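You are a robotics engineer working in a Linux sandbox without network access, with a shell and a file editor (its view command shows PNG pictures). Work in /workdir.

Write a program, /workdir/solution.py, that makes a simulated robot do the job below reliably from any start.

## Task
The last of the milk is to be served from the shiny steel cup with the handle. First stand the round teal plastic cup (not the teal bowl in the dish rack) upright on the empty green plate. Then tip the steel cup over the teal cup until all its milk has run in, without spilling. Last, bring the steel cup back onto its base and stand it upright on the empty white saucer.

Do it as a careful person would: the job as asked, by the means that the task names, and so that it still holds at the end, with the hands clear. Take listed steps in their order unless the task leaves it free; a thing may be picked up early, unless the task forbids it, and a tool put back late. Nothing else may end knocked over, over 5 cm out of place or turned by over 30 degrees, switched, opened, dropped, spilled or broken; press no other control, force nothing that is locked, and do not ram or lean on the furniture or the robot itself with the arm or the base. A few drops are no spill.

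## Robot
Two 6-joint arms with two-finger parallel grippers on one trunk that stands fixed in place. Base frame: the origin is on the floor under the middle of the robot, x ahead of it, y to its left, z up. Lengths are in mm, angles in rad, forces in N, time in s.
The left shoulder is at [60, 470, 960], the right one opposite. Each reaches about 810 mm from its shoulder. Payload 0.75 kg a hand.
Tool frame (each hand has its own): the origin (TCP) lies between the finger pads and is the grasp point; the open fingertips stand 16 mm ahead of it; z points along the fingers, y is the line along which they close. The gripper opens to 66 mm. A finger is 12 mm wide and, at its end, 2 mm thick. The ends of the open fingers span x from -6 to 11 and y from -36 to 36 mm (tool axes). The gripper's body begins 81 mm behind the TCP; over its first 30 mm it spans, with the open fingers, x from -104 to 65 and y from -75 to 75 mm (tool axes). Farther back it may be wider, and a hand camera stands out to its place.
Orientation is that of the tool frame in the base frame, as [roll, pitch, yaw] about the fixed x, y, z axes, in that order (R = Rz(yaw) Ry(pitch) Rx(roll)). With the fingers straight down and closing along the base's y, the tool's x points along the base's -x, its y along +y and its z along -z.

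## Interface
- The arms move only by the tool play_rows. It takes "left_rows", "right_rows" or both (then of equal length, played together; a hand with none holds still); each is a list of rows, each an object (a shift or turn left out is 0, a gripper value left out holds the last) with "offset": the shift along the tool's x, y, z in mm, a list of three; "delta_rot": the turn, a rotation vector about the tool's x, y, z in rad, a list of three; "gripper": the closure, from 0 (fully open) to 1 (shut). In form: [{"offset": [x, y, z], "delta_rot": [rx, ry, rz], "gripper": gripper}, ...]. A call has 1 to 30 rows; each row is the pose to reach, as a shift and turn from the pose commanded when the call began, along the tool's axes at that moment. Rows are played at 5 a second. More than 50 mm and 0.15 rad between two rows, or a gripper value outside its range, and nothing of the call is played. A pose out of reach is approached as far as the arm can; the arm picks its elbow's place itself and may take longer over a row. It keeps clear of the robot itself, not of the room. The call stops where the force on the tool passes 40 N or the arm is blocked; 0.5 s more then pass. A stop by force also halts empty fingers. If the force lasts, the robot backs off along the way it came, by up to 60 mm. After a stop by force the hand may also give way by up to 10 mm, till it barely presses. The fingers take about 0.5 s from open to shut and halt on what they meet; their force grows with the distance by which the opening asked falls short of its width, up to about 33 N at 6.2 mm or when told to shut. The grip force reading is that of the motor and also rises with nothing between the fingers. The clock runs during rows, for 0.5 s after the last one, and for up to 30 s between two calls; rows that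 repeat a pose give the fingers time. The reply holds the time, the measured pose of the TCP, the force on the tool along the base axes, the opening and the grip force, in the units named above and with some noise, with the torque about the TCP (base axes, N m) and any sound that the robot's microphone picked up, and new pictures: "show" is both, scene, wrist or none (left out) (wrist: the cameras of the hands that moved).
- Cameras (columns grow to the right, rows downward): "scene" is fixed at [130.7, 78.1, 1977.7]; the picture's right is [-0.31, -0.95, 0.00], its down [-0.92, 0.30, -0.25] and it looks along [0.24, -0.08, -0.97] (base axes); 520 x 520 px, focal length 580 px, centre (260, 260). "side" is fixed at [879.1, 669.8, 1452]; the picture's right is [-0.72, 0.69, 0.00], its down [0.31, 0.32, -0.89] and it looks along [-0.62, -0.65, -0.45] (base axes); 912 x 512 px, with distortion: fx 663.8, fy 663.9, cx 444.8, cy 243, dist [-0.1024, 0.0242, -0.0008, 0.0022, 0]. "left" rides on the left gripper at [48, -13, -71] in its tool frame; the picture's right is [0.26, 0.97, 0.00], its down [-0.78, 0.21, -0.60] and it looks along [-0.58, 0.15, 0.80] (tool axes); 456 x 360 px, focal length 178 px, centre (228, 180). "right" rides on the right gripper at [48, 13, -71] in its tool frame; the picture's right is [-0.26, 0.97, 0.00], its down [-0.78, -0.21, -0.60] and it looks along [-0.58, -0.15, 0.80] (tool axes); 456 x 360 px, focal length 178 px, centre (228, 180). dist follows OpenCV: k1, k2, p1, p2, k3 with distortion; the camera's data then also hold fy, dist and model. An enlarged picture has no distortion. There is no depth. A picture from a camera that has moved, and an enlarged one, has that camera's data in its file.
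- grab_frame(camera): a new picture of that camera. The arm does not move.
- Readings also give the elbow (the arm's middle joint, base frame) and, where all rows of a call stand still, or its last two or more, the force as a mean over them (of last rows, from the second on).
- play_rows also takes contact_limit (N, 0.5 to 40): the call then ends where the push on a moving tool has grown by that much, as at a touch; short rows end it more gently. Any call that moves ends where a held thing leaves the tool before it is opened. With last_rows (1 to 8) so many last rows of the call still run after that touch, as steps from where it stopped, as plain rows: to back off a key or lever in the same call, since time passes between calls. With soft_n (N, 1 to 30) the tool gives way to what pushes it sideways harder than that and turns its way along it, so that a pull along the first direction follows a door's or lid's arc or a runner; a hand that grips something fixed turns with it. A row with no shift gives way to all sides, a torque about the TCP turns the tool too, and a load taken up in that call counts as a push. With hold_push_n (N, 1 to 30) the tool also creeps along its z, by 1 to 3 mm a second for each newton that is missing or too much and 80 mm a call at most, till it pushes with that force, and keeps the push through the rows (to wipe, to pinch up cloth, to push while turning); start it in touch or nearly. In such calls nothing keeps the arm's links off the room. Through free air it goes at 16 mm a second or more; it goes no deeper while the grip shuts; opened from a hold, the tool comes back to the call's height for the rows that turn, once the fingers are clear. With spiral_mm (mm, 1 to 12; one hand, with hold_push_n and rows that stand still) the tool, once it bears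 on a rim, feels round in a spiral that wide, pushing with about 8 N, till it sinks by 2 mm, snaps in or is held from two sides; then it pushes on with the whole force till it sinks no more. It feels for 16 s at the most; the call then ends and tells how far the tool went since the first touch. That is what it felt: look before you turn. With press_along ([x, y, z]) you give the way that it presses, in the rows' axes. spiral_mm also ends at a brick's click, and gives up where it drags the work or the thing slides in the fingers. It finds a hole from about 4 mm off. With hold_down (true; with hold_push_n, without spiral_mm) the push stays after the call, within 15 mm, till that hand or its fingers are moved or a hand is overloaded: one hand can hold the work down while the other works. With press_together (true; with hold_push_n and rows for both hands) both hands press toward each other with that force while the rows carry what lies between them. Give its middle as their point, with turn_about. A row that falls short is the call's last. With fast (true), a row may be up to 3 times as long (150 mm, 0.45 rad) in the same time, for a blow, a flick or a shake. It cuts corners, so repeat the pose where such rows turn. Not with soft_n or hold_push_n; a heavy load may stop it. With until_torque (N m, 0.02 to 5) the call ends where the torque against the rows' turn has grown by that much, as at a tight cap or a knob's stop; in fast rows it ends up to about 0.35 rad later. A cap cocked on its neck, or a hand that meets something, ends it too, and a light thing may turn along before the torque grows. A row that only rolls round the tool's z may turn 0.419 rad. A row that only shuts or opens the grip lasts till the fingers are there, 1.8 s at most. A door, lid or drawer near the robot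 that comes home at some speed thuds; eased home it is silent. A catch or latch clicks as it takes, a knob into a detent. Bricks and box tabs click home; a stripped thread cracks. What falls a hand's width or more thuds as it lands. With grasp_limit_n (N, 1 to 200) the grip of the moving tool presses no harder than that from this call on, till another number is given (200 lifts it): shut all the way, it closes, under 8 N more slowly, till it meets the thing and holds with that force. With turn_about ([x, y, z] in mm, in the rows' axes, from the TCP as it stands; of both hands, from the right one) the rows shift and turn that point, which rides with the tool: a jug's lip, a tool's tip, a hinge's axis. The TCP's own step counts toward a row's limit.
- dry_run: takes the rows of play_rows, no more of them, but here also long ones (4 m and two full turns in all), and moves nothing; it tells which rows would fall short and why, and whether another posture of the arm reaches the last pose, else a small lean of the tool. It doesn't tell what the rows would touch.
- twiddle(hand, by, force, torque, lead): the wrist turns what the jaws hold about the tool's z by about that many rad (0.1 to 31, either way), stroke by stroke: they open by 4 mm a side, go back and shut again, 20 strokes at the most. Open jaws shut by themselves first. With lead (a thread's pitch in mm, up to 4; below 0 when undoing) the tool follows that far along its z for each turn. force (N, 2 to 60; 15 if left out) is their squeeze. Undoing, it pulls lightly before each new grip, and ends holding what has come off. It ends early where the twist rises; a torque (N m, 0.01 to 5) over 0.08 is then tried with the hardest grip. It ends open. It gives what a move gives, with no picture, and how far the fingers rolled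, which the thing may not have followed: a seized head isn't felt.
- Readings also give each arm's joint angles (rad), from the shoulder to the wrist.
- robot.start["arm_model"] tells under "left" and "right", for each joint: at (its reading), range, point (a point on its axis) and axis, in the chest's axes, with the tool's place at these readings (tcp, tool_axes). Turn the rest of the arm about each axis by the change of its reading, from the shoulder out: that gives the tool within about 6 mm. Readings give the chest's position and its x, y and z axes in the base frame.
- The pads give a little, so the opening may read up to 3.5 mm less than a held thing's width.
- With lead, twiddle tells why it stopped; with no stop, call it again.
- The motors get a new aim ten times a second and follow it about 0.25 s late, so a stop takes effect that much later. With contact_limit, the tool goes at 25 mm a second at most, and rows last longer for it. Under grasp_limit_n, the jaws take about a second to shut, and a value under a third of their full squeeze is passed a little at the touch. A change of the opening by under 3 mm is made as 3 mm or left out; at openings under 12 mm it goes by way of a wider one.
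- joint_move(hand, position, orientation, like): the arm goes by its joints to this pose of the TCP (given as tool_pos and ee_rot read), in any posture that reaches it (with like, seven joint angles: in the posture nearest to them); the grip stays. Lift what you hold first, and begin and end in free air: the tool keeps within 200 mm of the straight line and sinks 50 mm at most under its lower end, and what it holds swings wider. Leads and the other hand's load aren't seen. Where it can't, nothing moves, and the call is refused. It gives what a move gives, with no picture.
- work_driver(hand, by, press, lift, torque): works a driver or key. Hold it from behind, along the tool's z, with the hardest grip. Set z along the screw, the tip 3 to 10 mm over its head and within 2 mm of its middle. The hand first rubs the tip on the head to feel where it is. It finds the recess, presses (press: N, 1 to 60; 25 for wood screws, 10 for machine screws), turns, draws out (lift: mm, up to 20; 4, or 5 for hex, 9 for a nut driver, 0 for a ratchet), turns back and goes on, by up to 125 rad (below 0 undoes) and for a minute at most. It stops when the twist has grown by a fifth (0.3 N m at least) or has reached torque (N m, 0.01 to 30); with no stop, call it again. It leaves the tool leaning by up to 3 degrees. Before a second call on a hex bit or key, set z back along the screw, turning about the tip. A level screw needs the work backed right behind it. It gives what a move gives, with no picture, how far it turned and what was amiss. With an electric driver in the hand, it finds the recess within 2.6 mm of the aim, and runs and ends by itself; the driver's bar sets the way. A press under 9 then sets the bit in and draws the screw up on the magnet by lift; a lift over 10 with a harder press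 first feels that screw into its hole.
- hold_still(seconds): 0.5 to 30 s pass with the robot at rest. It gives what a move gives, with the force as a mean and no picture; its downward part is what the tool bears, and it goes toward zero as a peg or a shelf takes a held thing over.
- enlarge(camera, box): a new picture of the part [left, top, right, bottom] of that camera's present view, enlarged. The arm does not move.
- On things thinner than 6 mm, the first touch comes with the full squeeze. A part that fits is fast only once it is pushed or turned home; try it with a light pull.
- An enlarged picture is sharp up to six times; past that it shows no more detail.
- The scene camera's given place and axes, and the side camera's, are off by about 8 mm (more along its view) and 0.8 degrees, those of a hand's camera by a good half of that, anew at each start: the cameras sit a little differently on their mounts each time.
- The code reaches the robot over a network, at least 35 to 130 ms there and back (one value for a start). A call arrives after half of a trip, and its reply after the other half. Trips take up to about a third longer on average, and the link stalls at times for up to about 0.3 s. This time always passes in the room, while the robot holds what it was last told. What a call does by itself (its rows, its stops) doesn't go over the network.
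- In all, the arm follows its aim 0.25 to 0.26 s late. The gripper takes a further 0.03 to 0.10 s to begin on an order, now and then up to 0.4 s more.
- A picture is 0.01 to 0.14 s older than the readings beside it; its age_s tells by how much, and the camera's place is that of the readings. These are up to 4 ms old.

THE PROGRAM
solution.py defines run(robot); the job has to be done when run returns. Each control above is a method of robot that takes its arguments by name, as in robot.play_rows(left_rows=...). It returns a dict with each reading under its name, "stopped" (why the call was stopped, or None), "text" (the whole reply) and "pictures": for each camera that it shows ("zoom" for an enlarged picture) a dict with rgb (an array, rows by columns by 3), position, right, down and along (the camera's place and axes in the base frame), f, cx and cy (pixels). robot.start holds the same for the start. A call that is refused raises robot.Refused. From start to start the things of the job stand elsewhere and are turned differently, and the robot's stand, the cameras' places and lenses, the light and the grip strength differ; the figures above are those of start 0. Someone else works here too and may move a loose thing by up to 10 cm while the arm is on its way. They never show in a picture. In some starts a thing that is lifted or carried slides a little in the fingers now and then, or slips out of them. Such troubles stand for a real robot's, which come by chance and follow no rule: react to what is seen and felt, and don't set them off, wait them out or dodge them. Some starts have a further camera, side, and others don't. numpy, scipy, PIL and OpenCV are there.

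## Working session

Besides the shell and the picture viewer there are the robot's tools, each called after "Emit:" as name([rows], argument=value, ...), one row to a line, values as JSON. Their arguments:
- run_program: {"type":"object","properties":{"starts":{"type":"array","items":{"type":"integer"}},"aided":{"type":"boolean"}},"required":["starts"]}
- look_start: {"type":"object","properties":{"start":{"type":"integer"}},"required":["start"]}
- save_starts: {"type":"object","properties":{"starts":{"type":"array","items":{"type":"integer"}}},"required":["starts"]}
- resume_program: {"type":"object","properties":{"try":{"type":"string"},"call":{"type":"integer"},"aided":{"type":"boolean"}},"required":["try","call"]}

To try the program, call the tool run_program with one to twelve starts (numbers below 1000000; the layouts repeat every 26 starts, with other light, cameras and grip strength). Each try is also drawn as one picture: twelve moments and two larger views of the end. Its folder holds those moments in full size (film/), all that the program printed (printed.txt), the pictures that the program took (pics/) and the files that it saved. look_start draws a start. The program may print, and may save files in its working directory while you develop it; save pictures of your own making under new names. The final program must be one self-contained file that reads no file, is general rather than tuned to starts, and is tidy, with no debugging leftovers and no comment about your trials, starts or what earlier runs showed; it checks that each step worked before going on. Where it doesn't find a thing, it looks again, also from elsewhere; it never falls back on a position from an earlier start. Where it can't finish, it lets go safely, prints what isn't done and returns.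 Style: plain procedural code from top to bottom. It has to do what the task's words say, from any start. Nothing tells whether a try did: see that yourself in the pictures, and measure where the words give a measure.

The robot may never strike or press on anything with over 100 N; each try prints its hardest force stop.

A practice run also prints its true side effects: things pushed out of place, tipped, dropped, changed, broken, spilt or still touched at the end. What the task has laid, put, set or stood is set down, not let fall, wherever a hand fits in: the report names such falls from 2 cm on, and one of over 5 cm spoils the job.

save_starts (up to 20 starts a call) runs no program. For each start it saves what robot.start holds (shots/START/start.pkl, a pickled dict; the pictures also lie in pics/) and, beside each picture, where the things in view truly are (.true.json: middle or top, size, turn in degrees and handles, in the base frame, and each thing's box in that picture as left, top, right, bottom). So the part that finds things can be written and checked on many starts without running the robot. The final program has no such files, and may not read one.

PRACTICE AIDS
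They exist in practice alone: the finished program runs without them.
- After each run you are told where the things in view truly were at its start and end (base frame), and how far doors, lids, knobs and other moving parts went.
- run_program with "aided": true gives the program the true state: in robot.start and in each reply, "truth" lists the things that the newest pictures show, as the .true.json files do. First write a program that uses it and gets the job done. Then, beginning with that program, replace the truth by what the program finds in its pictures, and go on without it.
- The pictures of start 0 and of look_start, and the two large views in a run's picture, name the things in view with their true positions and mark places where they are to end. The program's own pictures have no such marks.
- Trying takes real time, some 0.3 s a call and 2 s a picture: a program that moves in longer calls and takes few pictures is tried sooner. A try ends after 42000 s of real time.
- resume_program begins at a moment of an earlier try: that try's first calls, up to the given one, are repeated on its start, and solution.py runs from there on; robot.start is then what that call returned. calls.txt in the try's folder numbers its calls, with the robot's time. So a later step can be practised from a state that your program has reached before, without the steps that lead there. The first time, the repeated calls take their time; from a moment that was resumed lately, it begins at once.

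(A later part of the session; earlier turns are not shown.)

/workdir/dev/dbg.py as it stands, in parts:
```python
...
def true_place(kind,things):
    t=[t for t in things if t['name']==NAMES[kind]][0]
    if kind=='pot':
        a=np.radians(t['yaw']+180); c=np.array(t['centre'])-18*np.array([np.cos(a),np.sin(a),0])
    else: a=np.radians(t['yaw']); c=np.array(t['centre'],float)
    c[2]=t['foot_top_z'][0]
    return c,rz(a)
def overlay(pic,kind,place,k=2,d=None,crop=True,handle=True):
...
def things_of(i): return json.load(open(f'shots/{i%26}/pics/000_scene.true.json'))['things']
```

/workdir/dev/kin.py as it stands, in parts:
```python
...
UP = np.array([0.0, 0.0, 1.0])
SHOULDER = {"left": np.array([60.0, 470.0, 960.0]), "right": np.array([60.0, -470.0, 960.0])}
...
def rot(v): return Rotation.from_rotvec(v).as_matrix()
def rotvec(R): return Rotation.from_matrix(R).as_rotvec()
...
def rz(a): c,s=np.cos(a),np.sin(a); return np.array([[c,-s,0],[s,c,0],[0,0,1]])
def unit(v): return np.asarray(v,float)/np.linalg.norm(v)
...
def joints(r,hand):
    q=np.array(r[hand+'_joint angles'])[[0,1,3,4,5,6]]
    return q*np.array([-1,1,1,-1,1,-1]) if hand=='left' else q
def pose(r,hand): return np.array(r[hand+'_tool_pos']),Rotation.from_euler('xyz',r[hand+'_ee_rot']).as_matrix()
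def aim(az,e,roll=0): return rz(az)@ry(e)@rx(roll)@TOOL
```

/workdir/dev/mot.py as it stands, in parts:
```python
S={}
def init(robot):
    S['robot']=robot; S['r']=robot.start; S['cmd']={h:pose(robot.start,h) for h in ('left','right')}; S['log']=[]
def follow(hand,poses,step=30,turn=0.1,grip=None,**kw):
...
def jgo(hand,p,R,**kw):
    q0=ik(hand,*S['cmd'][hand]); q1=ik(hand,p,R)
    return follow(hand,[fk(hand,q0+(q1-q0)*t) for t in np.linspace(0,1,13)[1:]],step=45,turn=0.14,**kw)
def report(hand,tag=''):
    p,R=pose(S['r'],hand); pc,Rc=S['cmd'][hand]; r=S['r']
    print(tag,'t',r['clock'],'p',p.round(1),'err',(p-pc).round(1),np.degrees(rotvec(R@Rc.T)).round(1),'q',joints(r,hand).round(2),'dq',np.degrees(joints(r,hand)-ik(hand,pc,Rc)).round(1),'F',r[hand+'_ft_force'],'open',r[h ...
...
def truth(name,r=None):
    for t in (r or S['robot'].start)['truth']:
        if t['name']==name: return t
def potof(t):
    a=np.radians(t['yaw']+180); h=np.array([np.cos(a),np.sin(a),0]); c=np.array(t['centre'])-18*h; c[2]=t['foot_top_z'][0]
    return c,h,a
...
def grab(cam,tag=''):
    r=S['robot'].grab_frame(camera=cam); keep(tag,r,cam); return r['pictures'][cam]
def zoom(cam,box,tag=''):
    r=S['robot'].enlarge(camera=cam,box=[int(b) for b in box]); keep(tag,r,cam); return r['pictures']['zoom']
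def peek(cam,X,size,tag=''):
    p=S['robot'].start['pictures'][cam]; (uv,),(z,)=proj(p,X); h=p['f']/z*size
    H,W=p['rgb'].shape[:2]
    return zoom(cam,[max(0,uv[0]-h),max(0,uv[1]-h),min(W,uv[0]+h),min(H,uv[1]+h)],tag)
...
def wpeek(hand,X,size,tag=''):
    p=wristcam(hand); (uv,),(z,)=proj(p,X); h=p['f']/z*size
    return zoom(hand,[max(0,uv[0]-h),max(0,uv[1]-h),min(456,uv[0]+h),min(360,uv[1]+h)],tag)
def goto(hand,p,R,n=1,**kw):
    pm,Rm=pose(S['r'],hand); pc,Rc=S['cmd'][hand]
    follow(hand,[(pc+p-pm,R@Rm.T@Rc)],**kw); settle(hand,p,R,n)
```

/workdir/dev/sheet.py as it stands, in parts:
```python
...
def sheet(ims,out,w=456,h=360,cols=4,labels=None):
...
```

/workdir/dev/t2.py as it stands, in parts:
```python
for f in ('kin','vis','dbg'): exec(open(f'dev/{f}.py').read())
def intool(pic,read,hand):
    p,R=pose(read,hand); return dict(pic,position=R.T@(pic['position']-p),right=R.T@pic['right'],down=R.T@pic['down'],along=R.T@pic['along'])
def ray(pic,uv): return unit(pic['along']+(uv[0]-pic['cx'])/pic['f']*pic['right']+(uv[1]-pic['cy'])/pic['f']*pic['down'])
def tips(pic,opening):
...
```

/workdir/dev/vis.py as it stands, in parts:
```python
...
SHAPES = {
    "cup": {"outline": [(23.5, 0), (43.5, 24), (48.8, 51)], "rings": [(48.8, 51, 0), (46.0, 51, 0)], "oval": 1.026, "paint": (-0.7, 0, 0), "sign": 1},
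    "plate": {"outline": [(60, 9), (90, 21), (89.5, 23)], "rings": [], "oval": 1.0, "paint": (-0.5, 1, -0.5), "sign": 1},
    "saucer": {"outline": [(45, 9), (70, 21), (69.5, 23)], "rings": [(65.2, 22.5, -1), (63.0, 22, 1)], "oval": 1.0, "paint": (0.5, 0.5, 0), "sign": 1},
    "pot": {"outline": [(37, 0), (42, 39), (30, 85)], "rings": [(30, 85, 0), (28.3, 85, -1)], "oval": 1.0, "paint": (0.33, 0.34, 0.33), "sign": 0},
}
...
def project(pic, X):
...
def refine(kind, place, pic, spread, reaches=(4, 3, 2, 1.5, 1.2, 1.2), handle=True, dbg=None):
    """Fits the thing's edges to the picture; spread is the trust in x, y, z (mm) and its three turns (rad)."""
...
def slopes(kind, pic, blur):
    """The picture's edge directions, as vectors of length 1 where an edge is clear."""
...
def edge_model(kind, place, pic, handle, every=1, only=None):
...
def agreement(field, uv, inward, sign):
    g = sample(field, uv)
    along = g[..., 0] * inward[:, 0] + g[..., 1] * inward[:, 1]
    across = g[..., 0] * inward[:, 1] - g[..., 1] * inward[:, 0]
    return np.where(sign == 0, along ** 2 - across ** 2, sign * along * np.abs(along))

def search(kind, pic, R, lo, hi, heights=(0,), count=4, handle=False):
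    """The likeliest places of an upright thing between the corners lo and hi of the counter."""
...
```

```bash
cd /workdir; cat >> dev/vis.py <<'E'

MOUNT = {"left": (np.array([48.0, -12.9, -71.1]), np.array([[0.2588, 0.9659, 0.0], [-0.7754, 0.2078, -0.5963], [-0.5760, 0.1543, 0.8028]])),
         "right": (np.array([48.0, 12.9, -71.1]), np.array([[-0.2588, 0.9659, 0.0], [-0.7754, -0.2078, -0.5963], [-0.5760, -0.1543, 0.8028]]))}
FINGER = np.array([[8, 0, 16], [-3, 0, 16], [8, 2, 16], [-3, 2, 16], [19, 6, -43], [19, 25, -43], [-28, 25, -56], [-28, 7, -56], [26, 7, -56], [26, 27, -56]], float)

def handle_turn(pic, place):
    """The turn about the pot's axis at which its handle fits the picture best, and how clearly."""
    scale = pic["f"] / np.dot(place[0] + 50 * UP - pic["position"], pic["along"])
    field = slopes("pot", pic, max(0.7, 0.7 * scale))
    turns = np.radians(np.arange(0, 360, 2.0))
    score = np.zeros(len(turns))
    for i, a in enumerate(turns):
        P, N, sign = edge_model("pot", (place[0], place[1] @ rz(a)), pic, True, only="handle")
        if len(P):
            score[i] = agreement(field, project(pic, P)[None], N, sign).sum() / np.sqrt(len(P) + 20)
    i = np.argmax(score)
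    return turns[i], score[i], score[np.cos(turns - turns[i]) < np.cos(0.35)].max()
E
cat > dev/t4.py <<'E'
__name__='x'; exec(open('dev/t2.py').read())
from multiprocessing import Pool
def calib(pic,read,hand):
    t=intool(pic,read,hand); o=read[hand+'_opening']; A=np.zeros((3,3)); b=np.zeros(3)
    for s,uv in zip((-1,1),tips(t,o)):
        r=ray(t,uv); M=np.eye(3)-np.outer(r,r); A+=M; b+=M@np.array([7.7,s*(o/2+0.45),16.2])
    return np.linalg.solve(A,b)-t['position']
def fixpic(e,off):
    p,R=pose(e['read'],e['cam']); pic=dict(e['pic']); pic['position']=pic['position']+R@off
    m=np.ones(pic['rgb'].shape[:2],np.float32); o=e['read'][e['cam']+'_opening']
    for s in (-1,1):
        uv=project(pic,p+((FINGER+[0,o/2,0])*[1,s,1])@R.T)
        hull=cv2.convexHull(uv.astype(np.int32)); cv2.fillConvexPoly(m,hull,0); cv2.polylines(m,[hull],True,0,int(pic['f']/40)+1)
    pic['mask']=m
    return pic
def one(f):
    L=pickle.load(open(f,'rb')); n=int(f.split('start')[1].split('/')[0]); out=[]; ims=[]
    off={h:calib(*[(e['pic'],e['read']) for e in L if e['tag']=='fing' and e['cam']==h][1],h) for h in ('left','right')}
    for e in L:
        if e['cam'] in off and e['tag'] in ('pot','cup'):
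            kind=e['tag']; pic=fixpic(e,off[e['cam']]); c,R=true_place(kind,things_of(n))
            B=search(kind,pic,R,c[:2]-50,c[:2]+50,heights=(-24,-12,0,12,24),count=4); res=[]
            for s,x in B:
                d={}; q,g=refine(kind,(x,R),pic,[30,30,30,.06,.06,.3],reaches=(5,4,3,2,1.5,1.2,1.2),handle=False,dbg=d); res.append((g,s,q,d))
            g,s,q,d=max(res,key=lambda r:r[0]); extra=''
            if kind=='pot':
                a,s1,s2=handle_turn(pic,q); q,g2=refine(kind,(q[0],q[1]@rz(a)),pic,[30,30,30,.06,.06,.1],reaches=(2,1.5,1.2,1.2),dbg=d); extra=f' handle {s1:.1f}/{s2:.1f} {g2:.2f}'
            E=R@q[1].T
            if kind=='cup': E=rot(rotvec(E)*[1,1,0])
            p,Rt=pose(e['read'],e['cam']); top=q[0]+q[1]@(SHAPES[kind]['outline'][-1][1]*UP); pt=c+SHAPES[kind]['outline'][-1][1]*UP+E@(p-top)
            v=p-SHOULDER[e['cam']]; A=rz(np.arctan2(v[1],v[0]))
            out.append(f"{n:2d} {e['cam'][0]} {kind} s {s:.2f} g {g:.2f} q4 {joints(e['read'],e['cam'])[3]:4.1f} TCPerr(rad,tan,z) {(A.T@(pt-p)).round(1)} rot {np.degrees(A.T@rotvec(E)).round(1)}"+extra)
            ims.append(overlay(pic,kind,q,2,d))
    return out,ims
def main():
  I=[]
  with Pool(2) as p:
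    for o,ims in p.imap(one,sorted(glob.glob('runs/007_*/log.pkl'))): print('\n'.join(o)); I+=ims
  pickle.dump(I,open('view/I.pkl','wb')); sheet(I[:20:1][::2]+I[22:40:4]+I[41:60:4],'view/a.png',w=320,h=300,cols=5)
E
cat > dev/t4m.py <<'E'
import sys; sys.path.insert(0,'dev'); s=open('dev/t4.py').read().replace("__name__='x'; exec(open('dev/t2.py').read())","exec(open('dev/t2.py').read().split('if __name__')[0])"); open('dev/t4.py','w').write(s); exec(s); main()
E
export OMP_NUM_THREADS=1 OPENBLAS_NUM_THREADS=1; time python3 dev/t4m.py
```

```text
 0 l pot s 0.42 g 0.77 q4  0.0 TCPerr(rad,tan,z) [-3.8 -7.6  7.3] rot [-3.1 -2.4  3.3] handle 3.1/1.2 0.76
 0 l pot s 0.35 g 0.69 q4  0.0 TCPerr(rad,tan,z) [-5.7 -5.8  7.9] rot [-2.7 -2.7  3.2] handle 3.7/1.3 0.71
 0 l pot s 0.39 g 0.70 q4  0.0 TCPerr(rad,tan,z) [-5.8 -3.3  6.7] rot [-3.1 -3.3  3.9] handle 3.2/1.6 0.73
 0 l pot s 0.32 g 0.67 q4  0.7 TCPerr(rad,tan,z) [-5.1 -9.5  0.4] rot [-3.8 -2.3  1.2] handle 1.7/1.2 0.69
 0 l pot s 0.46 g 0.60 q4 -0.6 TCPerr(rad,tan,z) [-6.8  4.5 13.2] rot [-3.2 -1.   5.1] handle 2.8/1.1 0.60
 0 r cup s 0.76 g 0.67 q4 -0.0 TCPerr(rad,tan,z) [3.4 5.6 7.6] rot [-0.6  1.   0. ]
 0 r cup s 0.76 g 0.59 q4 -0.0 TCPerr(rad,tan,z) [-6.1  1.1  6.8] rot [-1.3 -0.9  0. ]
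 0 r cup s 0.52 g 0.60 q4 -0.0 TCPerr(rad,tan,z) [-2.8 -2.2  6.8] rot [-1.2  0.4  0. ]
 0 r cup s 0.75 g 0.56 q4  0.8 TCPerr(rad,tan,z) [  3.3 -10.5   9.8] rot [ 0.6 -1.5  0. ]
 0 r cup s 0.67 g 0.45 q4 -0.8 TCPerr(rad,tan,z) [-19.1  14.1   5.4] rot [0.1 1.5 0. ]
12 l pot s 0.50 g 0.56 q4  0.0 TCPerr(rad,tan,z) [-13.6  -0.5   1.7] rot [-2.2  1.   4.5] handle 2.8/1.2 0.57
12 l pot s 0.43 g 0.61 q4  0.0 TCPerr(rad,tan,z) [-8.4  3.5 -2. ] rot [-2.7  1.   2.7] handle 1.8/1.1 0.62
12 l pot s 0.38 g 0.72 q4  0.0 TCPerr(rad,tan,z) [ 57.2 -42.4  -4.8] rot [ -3.4  -4.2 125.4] handle 1.9/1.0 0.54
12 l pot s 0.36 g 0.69 q4  0.7 TCPerr(rad,tan,z) [-5.6  5.9 -6.1] rot [-1.9  1.   3.4] handle 2.1/1.1 0.70
12 l pot s 0.46 g 0.72 q4 -0.7 TCPerr(rad,tan,z) [-3.8  2.1  0.9] rot [-2.6  2.5  2.6] handle 2.6/1.0 0.67
12 r pot s 0.40 g 0.67 q4 -0.0 TCPerr(rad,tan,z) [-2.8  3.1  2.2] rot [-2.1 -1.6  1.3] handle 4.2/0.8 0.67
12 r pot s 0.36 g 0.70 q4 -0.0 TCPerr(rad,tan,z) [-2.7  6.9  1.9] rot [-2.4 -2.6 -0.2] handle 4.3/0.8 0.65
12 r cup s 0.74 g 0.52 q4 -0.0 TCPerr(rad,tan,z) [-6.5  4.   2.6] rot [-1.6 -3.6  0. ]
12 r cup s 0.73 g 0.47 q4 -0.0 TCPerr(rad,tan,z) [ 5.3  4.4 -0.3] rot [-1.9 -1.9  0. ]
12 r cup s 0.61 g 0.45 q4 -0.0 TCPerr(rad,tan,z) [4.  4.7 0.9] rot [-1.8 -2.1  0. ]
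12 r cup s 0.66 g 0.48 q4  0.6 TCPerr(rad,tan,z) [-3.3  2.6 -0. ] rot [-2.7 -2.4  0. ]
12 r cup s 0.76 g 0.45 q4 -0.7 TCPerr(rad,tan,z) [-5.9 10.1  2.5] rot [-1.2 -3.   0. ]
17 r pot s 0.49 g 0.78 q4  0.0 TCPerr(rad,tan,z) [-2.5 12.   3.2] rot [-2.1 -0.6 -4.2] handle 1.7/0.9 0.71
17 r pot s 0.38 g 0.76 q4  0.0 TCPerr(rad,tan,z) [-2.6  6.4  3. ] rot [-2.1 -1.  -0.3] handle 2.2/1.4 0.70
17 r cup s 0.78 g 0.69 q4  0.0 TCPerr(rad,tan,z) [-4.1 -2.9 -2.8] rot [ 1.  -3.2  0. ]
17 r cup s 0.76 g 0.49 q4  0.0 TCPerr(rad,tan,z) [4.2 1.3 2.2] rot [-0.2 -0.1  0. ]
17 r cup s 0.72 g 0.56 q4  0.0 TCPerr(rad,tan,z) [-0.8  2.2  0.2] rot [-0.5 -2.2  0. ]
17 r cup s 0.63 g 0.52 q4  0.7 TCPerr(rad,tan,z) [-3.   2.3 -4.3] rot [-1.7 -3.1  0. ]
17 r cup s 0.71 g 0.55 q4 -0.7 TCPerr(rad,tan,z) [-0.6  4.4  2.8] rot [ 0.5 -0.8  0. ]
 2 l pot s 0.42 g 0.83 q4  0.0 TCPerr(rad,tan,z) [-5.4  5.2 -0.2] rot [-2.   2.7  1.1] handle 2.4/1.0 0.80
 2 l pot s 0.50 g 0.72 q4  0.0 TCPerr(rad,tan,z) [103.1 -46.8  -3.4] rot [ -4.   -1.5 141.2] handle 1.2/1.0 0.61
 2 l pot s 0.47 g 0.69 q4  0.0 TCPerr(rad,tan,z) [ 47.5 -44.2  -3.9] rot [ -3.6  -0.3 110.8] handle 2.2/1.1 0.56
 2 l pot s 0.44 g 0.74 q4  0.6 TCPerr(rad,tan,z) [-5.6  7.5 -4.2] rot [-1.2  1.8  1.7] handle 2.2/1.2 0.72
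 2 l pot s 0.47 g 0.70 q4 -0.6 TCPerr(rad,tan,z) [-4.5  4.9  1.1] rot [-1.7  1.8 -0.6] handle 2.8/1.2 0.70
 2 r cup s 0.76 g 0.61 q4 -0.0 TCPerr(rad,tan,z) [-9.4  4.6 -5.8] rot [-3.4 -2.9  0. ]
 2 r cup s 0.74 g 0.47 q4 -0.0 TCPerr(rad,tan,z) [-2.8  2.5 -5.9] rot [-1.4 -2.3  0. ]
 2 r cup s 0.68 g 0.48 q4 -0.0 TCPerr(rad,tan,z) [-1.4  2.3 -2.8] rot [-0.3 -1.   0. ]
 2 r cup s 0.67 g 0.54 q4  0.6 TCPerr(rad,tan,z) [-1.   5.9 -5.8] rot [-2.8  0.7  0. ]
 2 r cup s 0.73 g 0.56 q4 -0.6 TCPerr(rad,tan,z) [-9.8 -1.5  4.8] rot [ 1.1 -4.1  0. ]
24 l pot s 0.33 g 0.81 q4 -0.0 TCPerr(rad,tan,z) [-2.4 -6.2  4.4] rot [ 0.9 -1.8  1.4] handle 3.1/0.9 0.78
24 l pot s 0.24 g 0.78 q4 -0.0 TCPerr(rad,tan,z) [-2.9 -6.4  5.1] rot [ 0.9 -1.9  0.5] handle 2.8/1.5 0.68
24 l pot s 0.27 g 0.71 q4 -0.0 TCPerr(rad,tan,z) [-4.3 -6.6  4.1] rot [ 0.8 -2.7  0.4] handle 2.5/1.5 0.73
24 l pot s 0.40 g 0.57 q4  0.6 TCPerr(rad,tan,z) [-2.3 -9.4  5.2] rot [ 0.5 -2.9 -1.4] handle 1.8/1.1 0.60
24 l pot s 0.60 g 0.74 q4 -0.7 TCPerr(rad,tan,z) [-4.7 -1.7  0.3] rot [0.5 0.2 3.4] handle 2.7/1.1 0.72
24 r cup s 0.62 g 0.55 q4 -0.0 TCPerr(rad,tan,z) [ 1.6 -1.7 -4.1] rot [0.7 0.4 0. ]
24 r cup s 0.78 g 0.56 q4 -0.0 TCPerr(rad,tan,z) [-4.8 -5.4 -2.9] rot [ 2.1 -1.3  0. ]
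24 r cup s 0.70 g 0.46 q4  0.6 TCPerr(rad,tan,z) [ 2.  -0.9  0.3] rot [ 1.6 -0.3  0. ]
24 r cup s 0.62 g 0.52 q4 -0.6 TCPerr(rad,tan,z) [-3.8 -4.9 -6.7] rot [ 1.8 -0.8  0. ]
 9 r pot s 0.49 g 0.78 q4  0.0 TCPerr(rad,tan,z) [-3.1  2.1  5.8] rot [-1.1 -0.5  0.5] handle 3.3/1.0 0.74
 9 r pot s 0.41 g 0.52 q4  0.0 TCPerr(rad,tan,z) [-5.7 -4.4 11.7] rot [1.6 1.1 4.7] handle 3.3/1.4 0.51
 9 r pot s 0.41 g 0.74 q4  0.0 TCPerr(rad,tan,z) [-3.   5.7  3.7] rot [-1.1 -0.8  0.1] handle 3.2/1.2 0.75
 9 r pot s 0.40 g 0.83 q4  0.6 TCPerr(rad,tan,z) [-3.8  1.7  0.1] rot [-2.2  0.3 -1. ] handle 4.3/1.4 0.77
 9 r pot s 0.35 g 0.75 q4 -0.6 TCPerr(rad,tan,z) [-4.2  6.7  7.7] rot [ 0.4 -1.6  2.3] handle 3.2/1.2 0.69
 9 r cup s 0.79 g 0.72 q4  0.0 TCPerr(rad,tan,z) [ 2.9 -5.7  5.4] rot [2.  0.8 0. ]
 9 r cup s 0.67 g 0.55 q4  0.0 TCPerr(rad,tan,z) [-1.2  0.   2.6] rot [ 0.9 -1.2  0. ]
 9 r cup s 0.67 g 0.52 q4  0.0 TCPerr(rad,tan,z) [-0.8  1.7  1.3] rot [ 0.8 -1.9  0. ]
 9 r cup s 0.68 g 0.49 q4  0.7 TCPerr(rad,tan,z) [-4.3 -5.3 -4.9] rot [ 0.9 -0.8  0. ]
 9 r cup s 0.69 g 0.55 q4 -0.7 TCPerr(rad,tan,z) [ 0.8 12.1  8.8] rot [-0.6  0.1  0. ]
real	0m9.482s
user	0m15.490s
sys	0m0.745s
```

View /workdir/view/a.png

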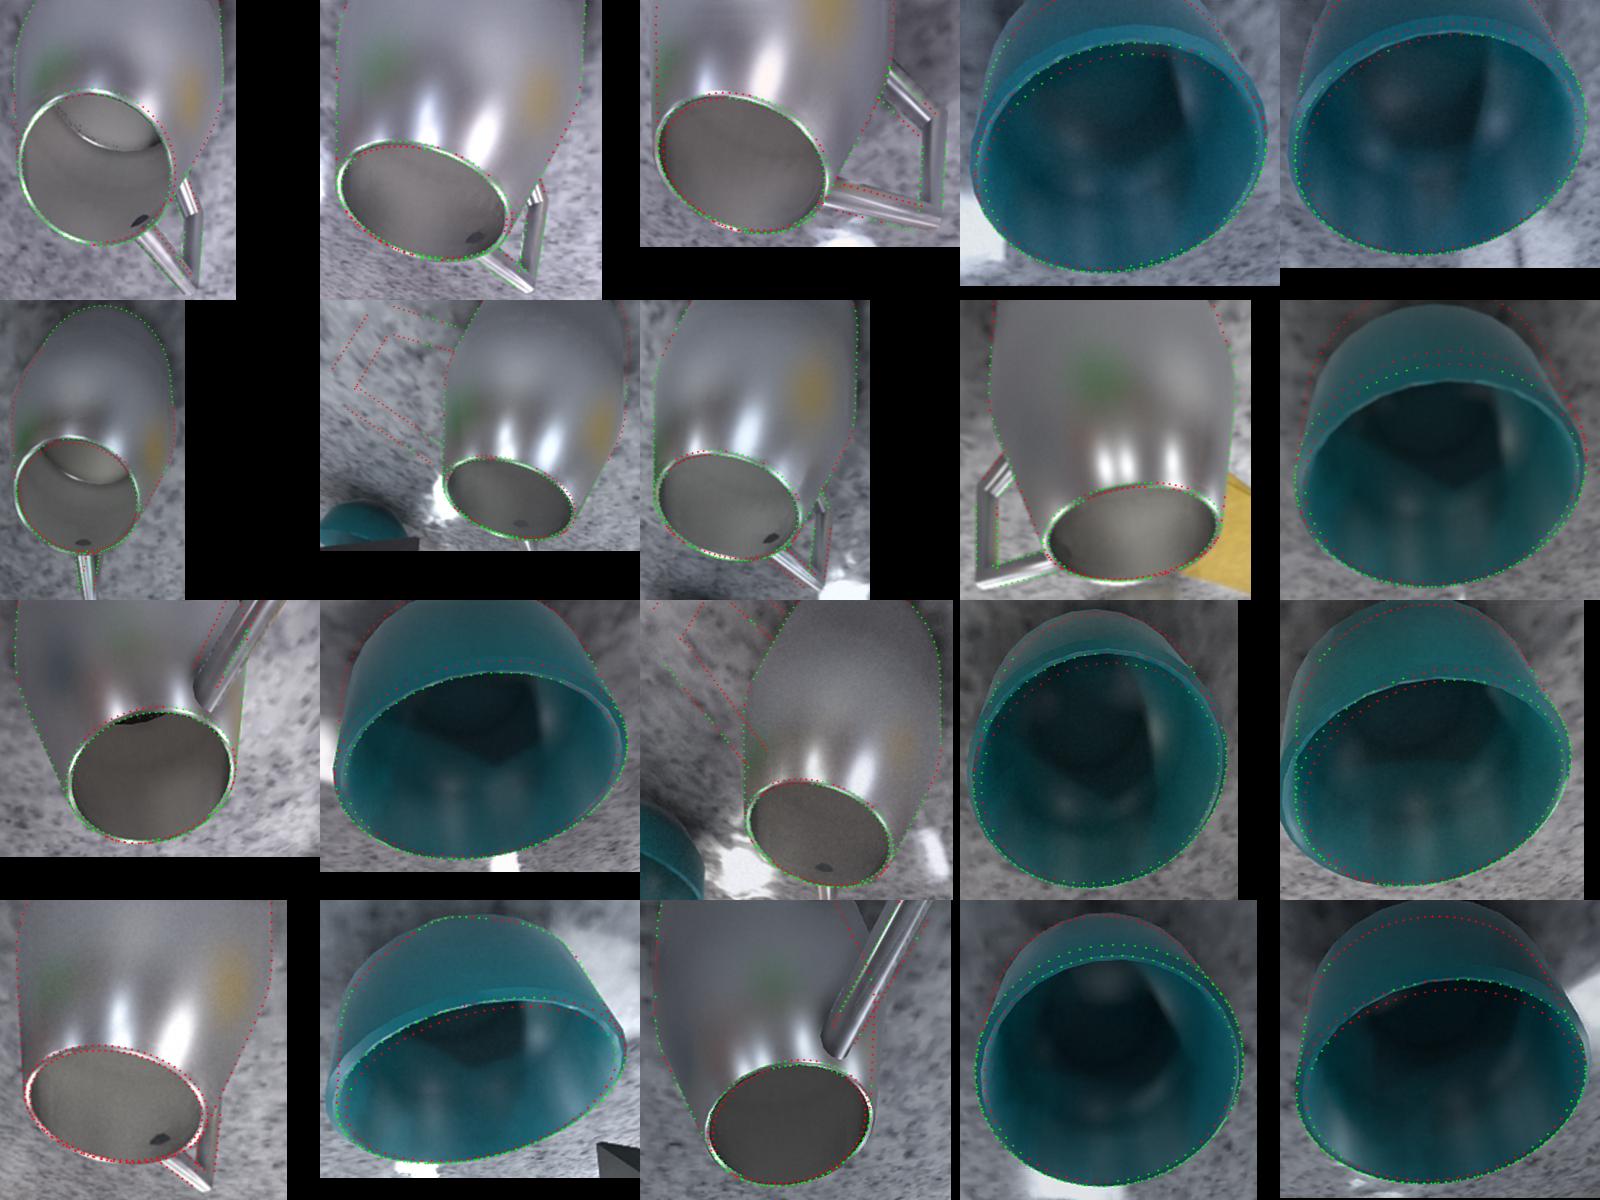

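```bash
cd /workdir; python3 - <<'E'
s=open('dev/vis.py').read()
s=s.replace('(48.8, 51, 0), (46.0, 51, 0)]','(46.0, 51, 1)]').replace('(30, 85, 0), (28.3, 85, -1)','(30, 85, 1), (28.3, 85, -1)')
open('dev/vis.py','w').write(s)
t2=open('dev/t2.py').read(); t4=open('dev/t4.py').read()
lib=t2[t2.index('def intool'):t2.index('if __name__')]+t4[t4.index('def calib'):t4.index('def one')]
lib+='''
import builtins
OUT=open('out.txt','w',buffering=1)
def print(*a): builtins.print(*a,file=OUT)
def calibrate(hand):
    sg=1 if hand=='left' else -1
    jgo(hand,np.array([420,sg*330,1070.0]),aim(-sg*0.4,np.radians(85)))
    zoom(hand,[114,90,342,270],'fing'); e=S['log'][-1]; S['off'+hand]=calib(e['pic'],e['read'],hand); print('mount',S['off'+hand].round(1))
def nowtruth(name='milk pot'):
    for cam in ('side','scene'):
        t=truth(name,S['robot'].grab_frame(camera=cam))
        if t: return t
def measure(hand,kind,place):
    wpeek(hand,place[0]+55*UP,105,kind); pic=fixpic(S['log'][-1],S['off'+hand]); c,R=place
    res=[refine(kind,(x,R),pic,[30,30,30,.06,.06,.1],reaches=(5,4,3,2,1.5,1.2,1.2)) for s,x in search(kind,pic,R,c[:2]-35,c[:2]+35,heights=(-20,-10,0,10,20),count=4,handle=True)]
    q,g=max(res,key=lambda r:r[1]); print('  fit',round(g,2),(q[0]-c).round(1),np.degrees(rotvec(q[1]@R.T)).round(1))
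    return q
def frame(z,y):
    z=unit(z); y=unit(y-z*np.dot(y,z)); return np.stack([np.cross(y,z),y,z],1)
def natural(R): return R if R[2,0]<0 else R@rz(np.pi)
def take(hand,gp,gR,opening):
    c,h,a=potof(nowtruth()); place=(c,rz(a))
    g,R=c+place[1]@gp,place[1]@gR
    jgo(hand,g-70*R[:,2]+90*UP,R,grip=0); goto(hand,g-70*R[:,2]+40*UP,R,0)
    q=measure(hand,'pot',place); g,R=q[0]+q[1]@gp,q[1]@gR
    goto(hand,g-50*R[:,2],R,1,step=10)
    q=measure(hand,'pot',q); g,R=q[0]+q[1]@gp,q[1]@gR
    follow(hand,[S['cmd'][hand]]*2,grip=1-opening/66)
    goto(hand,g-12*R[:,2],R,0,step=8); goto(hand,g,R,1,step=4); report(hand,'at')
    peek('side',g,90,'at')
    follow(hand,[S['cmd'][hand]]*5,grip=1); report(hand,'shut'); print(nowtruth())
    return q
'''
open('dev/exp.py','w').write(lib)
E
cat > dev/e4.py <<'E'
def test(hand,name,gp,gR,opening):
    print('=====',name)
    take(hand,gp,gR,opening)
    pc,Rc=S['cmd'][hand]; p0,R0=pose(S['r'],hand)
    follow(hand,[(pc+70*UP,Rc)],step=8); report(hand,'lift'); print(nowtruth())
    S['robot'].hold_still(seconds=5); print(nowtruth()); peek('side',p0+40*UP,110,name); grab(hand,name)
    follow(hand,[(pc,Rc)],step=8); report(hand,'down')
    follow(hand,[S['cmd'][hand]]*4,grip=1-opening/66); print(nowtruth())
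    follow(hand,[(pc-50*R0[:,2]+15*UP,Rc),(pc-70*R0[:,2]+100*UP,Rc)],step=12)
def run(robot):
    init(robot); rad=np.radians; bar=np.array([72.2,0,54])
    calibrate('left')
    R=aim(np.pi,rad(35)); test('left','G1',bar-R@[2,0,4],R,40)
    R=aim(np.pi,rad(78)); test('left','G2',bar-R@[2,0,2],R,40)
    R=aim(np.pi,rad(60)); test('left','G5',np.array([50,0,76])-R@[2,0,4],R,40)
    jgo('left',np.array([300,470,1160.0]),aim(0,rad(90)))
    calibrate('right')
    R=natural(frame([0,-np.cos(rad(38)),-np.sin(rad(38))],np.array([1,0,-0.12]))); test('right','G3',bar-R@[1,0,2],R,22)
E
cat dev/kin.py dev/mot.py dev/vis.py dev/exp.py dev/e4.py > solution.py; python3 -c "
exec(open('dev/kin.py').read()); print(rz(np.radians(150))@[0,-1,0])"
```

```text
[0.5       0.8660254 0.       ]
```

Emit:
run_program(starts=[10], aided=true)

```text
start 10: the program crashed; ended at 62 s after 51 calls; force stops 0; side effects: none; picture: runs/008_start10/film.png
truly, at the start (base frame, mm): plastic cup middle [618.0, -243.0, 925.0], turned -159.0 degrees; bread plate middle [356.0, -194.0, 911.0], turned -153.0 degrees; milk pot middle [453.0, 32.0, 942.0], turned -30.0 degrees; saucer middle [320.0, 210.0, 911.0], turned 97.0 degrees; pestle middle [620.0, 580.0, 970.0], turned -90.0 degrees; strawberry middle [625.0, 413.0, 917.0], turned -91.0 degrees; fruit dish middle [640.0, 410.0, 921.0], turned -90.0 degrees
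truly, at the end (base frame, mm): plastic cup middle [618.0, -243.0, 925.0], turned -159.0 degrees; bread plate middle [356.0, -194.0, 911.0], turned -153.0 degrees; milk pot middle [452.0, 30.0, 942.0], turned -29.0 degrees; saucer middle [320.0, 210.0, 911.0], turned 97.0 degrees; wiping cloth middle [564.0, 250.0, 901.0], its own corners [[516.0, 351.0, 901.0], [514.0, 152.0, 901.0], [519.0, 150.0, 903.0], [517.0, 349.0, 904.0]], 53% lying open; milk jug middle [657.0, 240.0, 960.0], turned 0.0 degrees
truly, parts that move: blender dial turns from 0 (shut) to 120 (open) degrees: 0 at the start, 0 to 0 on the way, 0 at the end
Traceback (most recent call last):
  File "solution.py", line 368, in run
    R=aim(np.pi,rad(60)); test('left','G5',np.array([50,0,76])-R@[2,0,4],R,40)
                          ~~~~^^^^^^^^^^^^^^^^^^^^^^^^^^^^^^^^^^^^^^^^^^^^^^^^
  File "solution.py", line 356, in test
    take(hand,gp,gR,opening)
    ~~~~^^^^^^^^^^^^^^^^^^^^
  File "solution.py", line 345, in take
    jgo(hand,g-70*R[:,2]+90*UP,R,grip=0); goto(hand,g-70*R[:,2]+40*UP,R,0)
    ~~~^^^^^^^^^^^^^^^^^^^^^^^^^^^^^^^^^
  File "solution.py", line 53, in jgo
    return follow(hand,[fk(hand,q0+(q1-q0)*t) for t in np.linspace(0,1,13)[1:]],step=45,turn=0.14,**kw)
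                                    ~~^~~
TypeError: unsupported operand type(s) for -: 'float' and 'NoneType'
```

```bash
cd /workdir; sed "s/'name': 'milk pot', //; s/'size': \[[^]]*\], //" runs/008*/out.txt | cut -c1-200 | grep -v "^left_\|^right_\|^chest"
```

```text
mount [-2.   6.5  1.9]
===== G1
  fit 0.56 [14.  14.8 -4.3] [ 3.8 -0.1 -0.4]
   settle [ 0.5 -0.4  0.1] [-0.  -0.1 -0.3]
  fit 0.57 [ 1.  -5.   4.3] [-1.9 -1.5  1.3]
   settle [ 0.6 -0.6 -0.7] [-0.1 -0.1 -0. ]
at t 14.9 p [417.7  66.4 956.7] err [-1.2  2.5 -4.5] [ 1.  -0.2  0.2] q [-1.    0.27  1.87  1.36  0.43 -1.6 ] dq [-0.2  0.3  0.3  0.2  0.7  0.2] F [-7.0, 6.7, 2.3] open 40.0 0.0
shut t 16.7 p [418.2  65.9 957.2] err [-0.7  2.  -4. ] [0.9 0.1 0.1] q [-1.    0.27  1.87  1.35  0.43 -1.59] dq [-0.2  0.4  0.1 -0.5  0.6  0.9] F [-8.1, 10.5, 0.7] open 9.4 32.1
{'centre': [453.0, 32.0, 943.0], 'yaw': -31.0, 'tilt': 0, 'foot_top_z': [900.0, 985.0]}
lift t 19.1 p [ 419.1   64.7 1001. ] err [  0.2   0.8 -30.2] [3.  1.8 0.3] q [-1.    0.22  1.76  0.96  0.52 -1.17] dq [-0.   2.8  0.6  0.3  0.4 -0.4] F [2.0, -0.9, -11.3] open 9.5 32.1
{'centre': [447.0, 36.0, 964.0], 'yaw': -31.0, 'tilt': 30, 'foot_top_z': [897.0, 1031.0]}
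{'centre': [446.0, 37.0, 965.0], 'yaw': -30.0, 'tilt': 34, 'foot_top_z': [896.0, 1035.0]}
down t 27.2 p [419.8  62.9 962.1] err [ 0.9 -1.   0.9] [ 0.3 -0.3  0.1] q [-1.    0.27  1.86  1.35  0.43 -1.59] dq [-0.2  0.4 -0.6 -0.5  0.6  0.8] F [-0.7, -2.6, 5.1] open 9.5 31.5
{'centre': [453.0, 29.0, 942.0], 'yaw': -30.0, 'tilt': 0, 'foot_top_z': [900.0, 985.0]}
===== G2
  fit 0.7 [ 4.9  5.5 -1.3] [ 1.4  0.5 -1.3]
   settle [ 0.8  1.1 -0.1] [-0.5 -0.1  0.1]
  fit 0.57 [-2.5  2.7 -5.2] [ 0.9 -0.1 -0.4]
   settle [-0.2  0.7 -1.9] [ 0.2  0.  -0.1]
at t 44.9 p [411.1  63.7 949.7] err [ 1.1  1.5 -2.1] [ 0.8 -0.2 -0.1] q [-0.89  0.55  1.15  0.1   1.28 -0.35] dq [-0.   0.4 -0.2  0.7  0.2  0.1] F [-10.1, 12.9, -2.6] open 40.0 0.1
shut t 46.7 p [410.7  63.8 949.3] err [ 0.7  1.6 -2.5] [ 0.7 -0.1 -0.2] q [-0.89  0.55  1.15  0.09  1.28 -0.35] dq [-0.   0.4 -0.2  0.6  0.3  0.1] F [-3.0, 3.4, 2.8] open 9.4 31.6
{'centre': [453.0, 30.0, 942.0], 'yaw': -31.0, 'tilt': 0, 'foot_top_z': [900.0, 985.0]}
lift t 49.1 p [ 410.8   63.2 1011. ] err [  0.8   1.  -10.8] [1.3 0.4 0.1] q [-0.89  0.56  0.93  0.09  1.51 -0.34] dq [-0.   1.1  0.3  0.5  0.  -0. ] F [-13.9, 16.3, -12.3] open 9.6 31.6
{'centre': [444.0, 35.0, 968.0], 'yaw': -31.0, 'tilt': 43, 'foot_top_z': [896.0, 1040.0]}
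{'centre': [444.0, 35.0, 968.0], 'yaw': -31.0, 'tilt': 45, 'foot_top_z': [896.0, 1040.0]}
down t 57.2 p [409.4  62.7 953.5] err [-0.6  0.5  1.7] [ 0.5 -0.1 -0.1] q [-0.89  0.55  1.14  0.09  1.29 -0.35] dq [-0.1  0.2 -0.6  0.4  0.9  0. ] F [1.2, -2.0, 6.9] open 9.5 32.2
{'centre': [452.0, 30.0, 942.0], 'yaw': -29.0, 'tilt': 0, 'foot_top_z': [900.0, 985.0]}
===== G5
```

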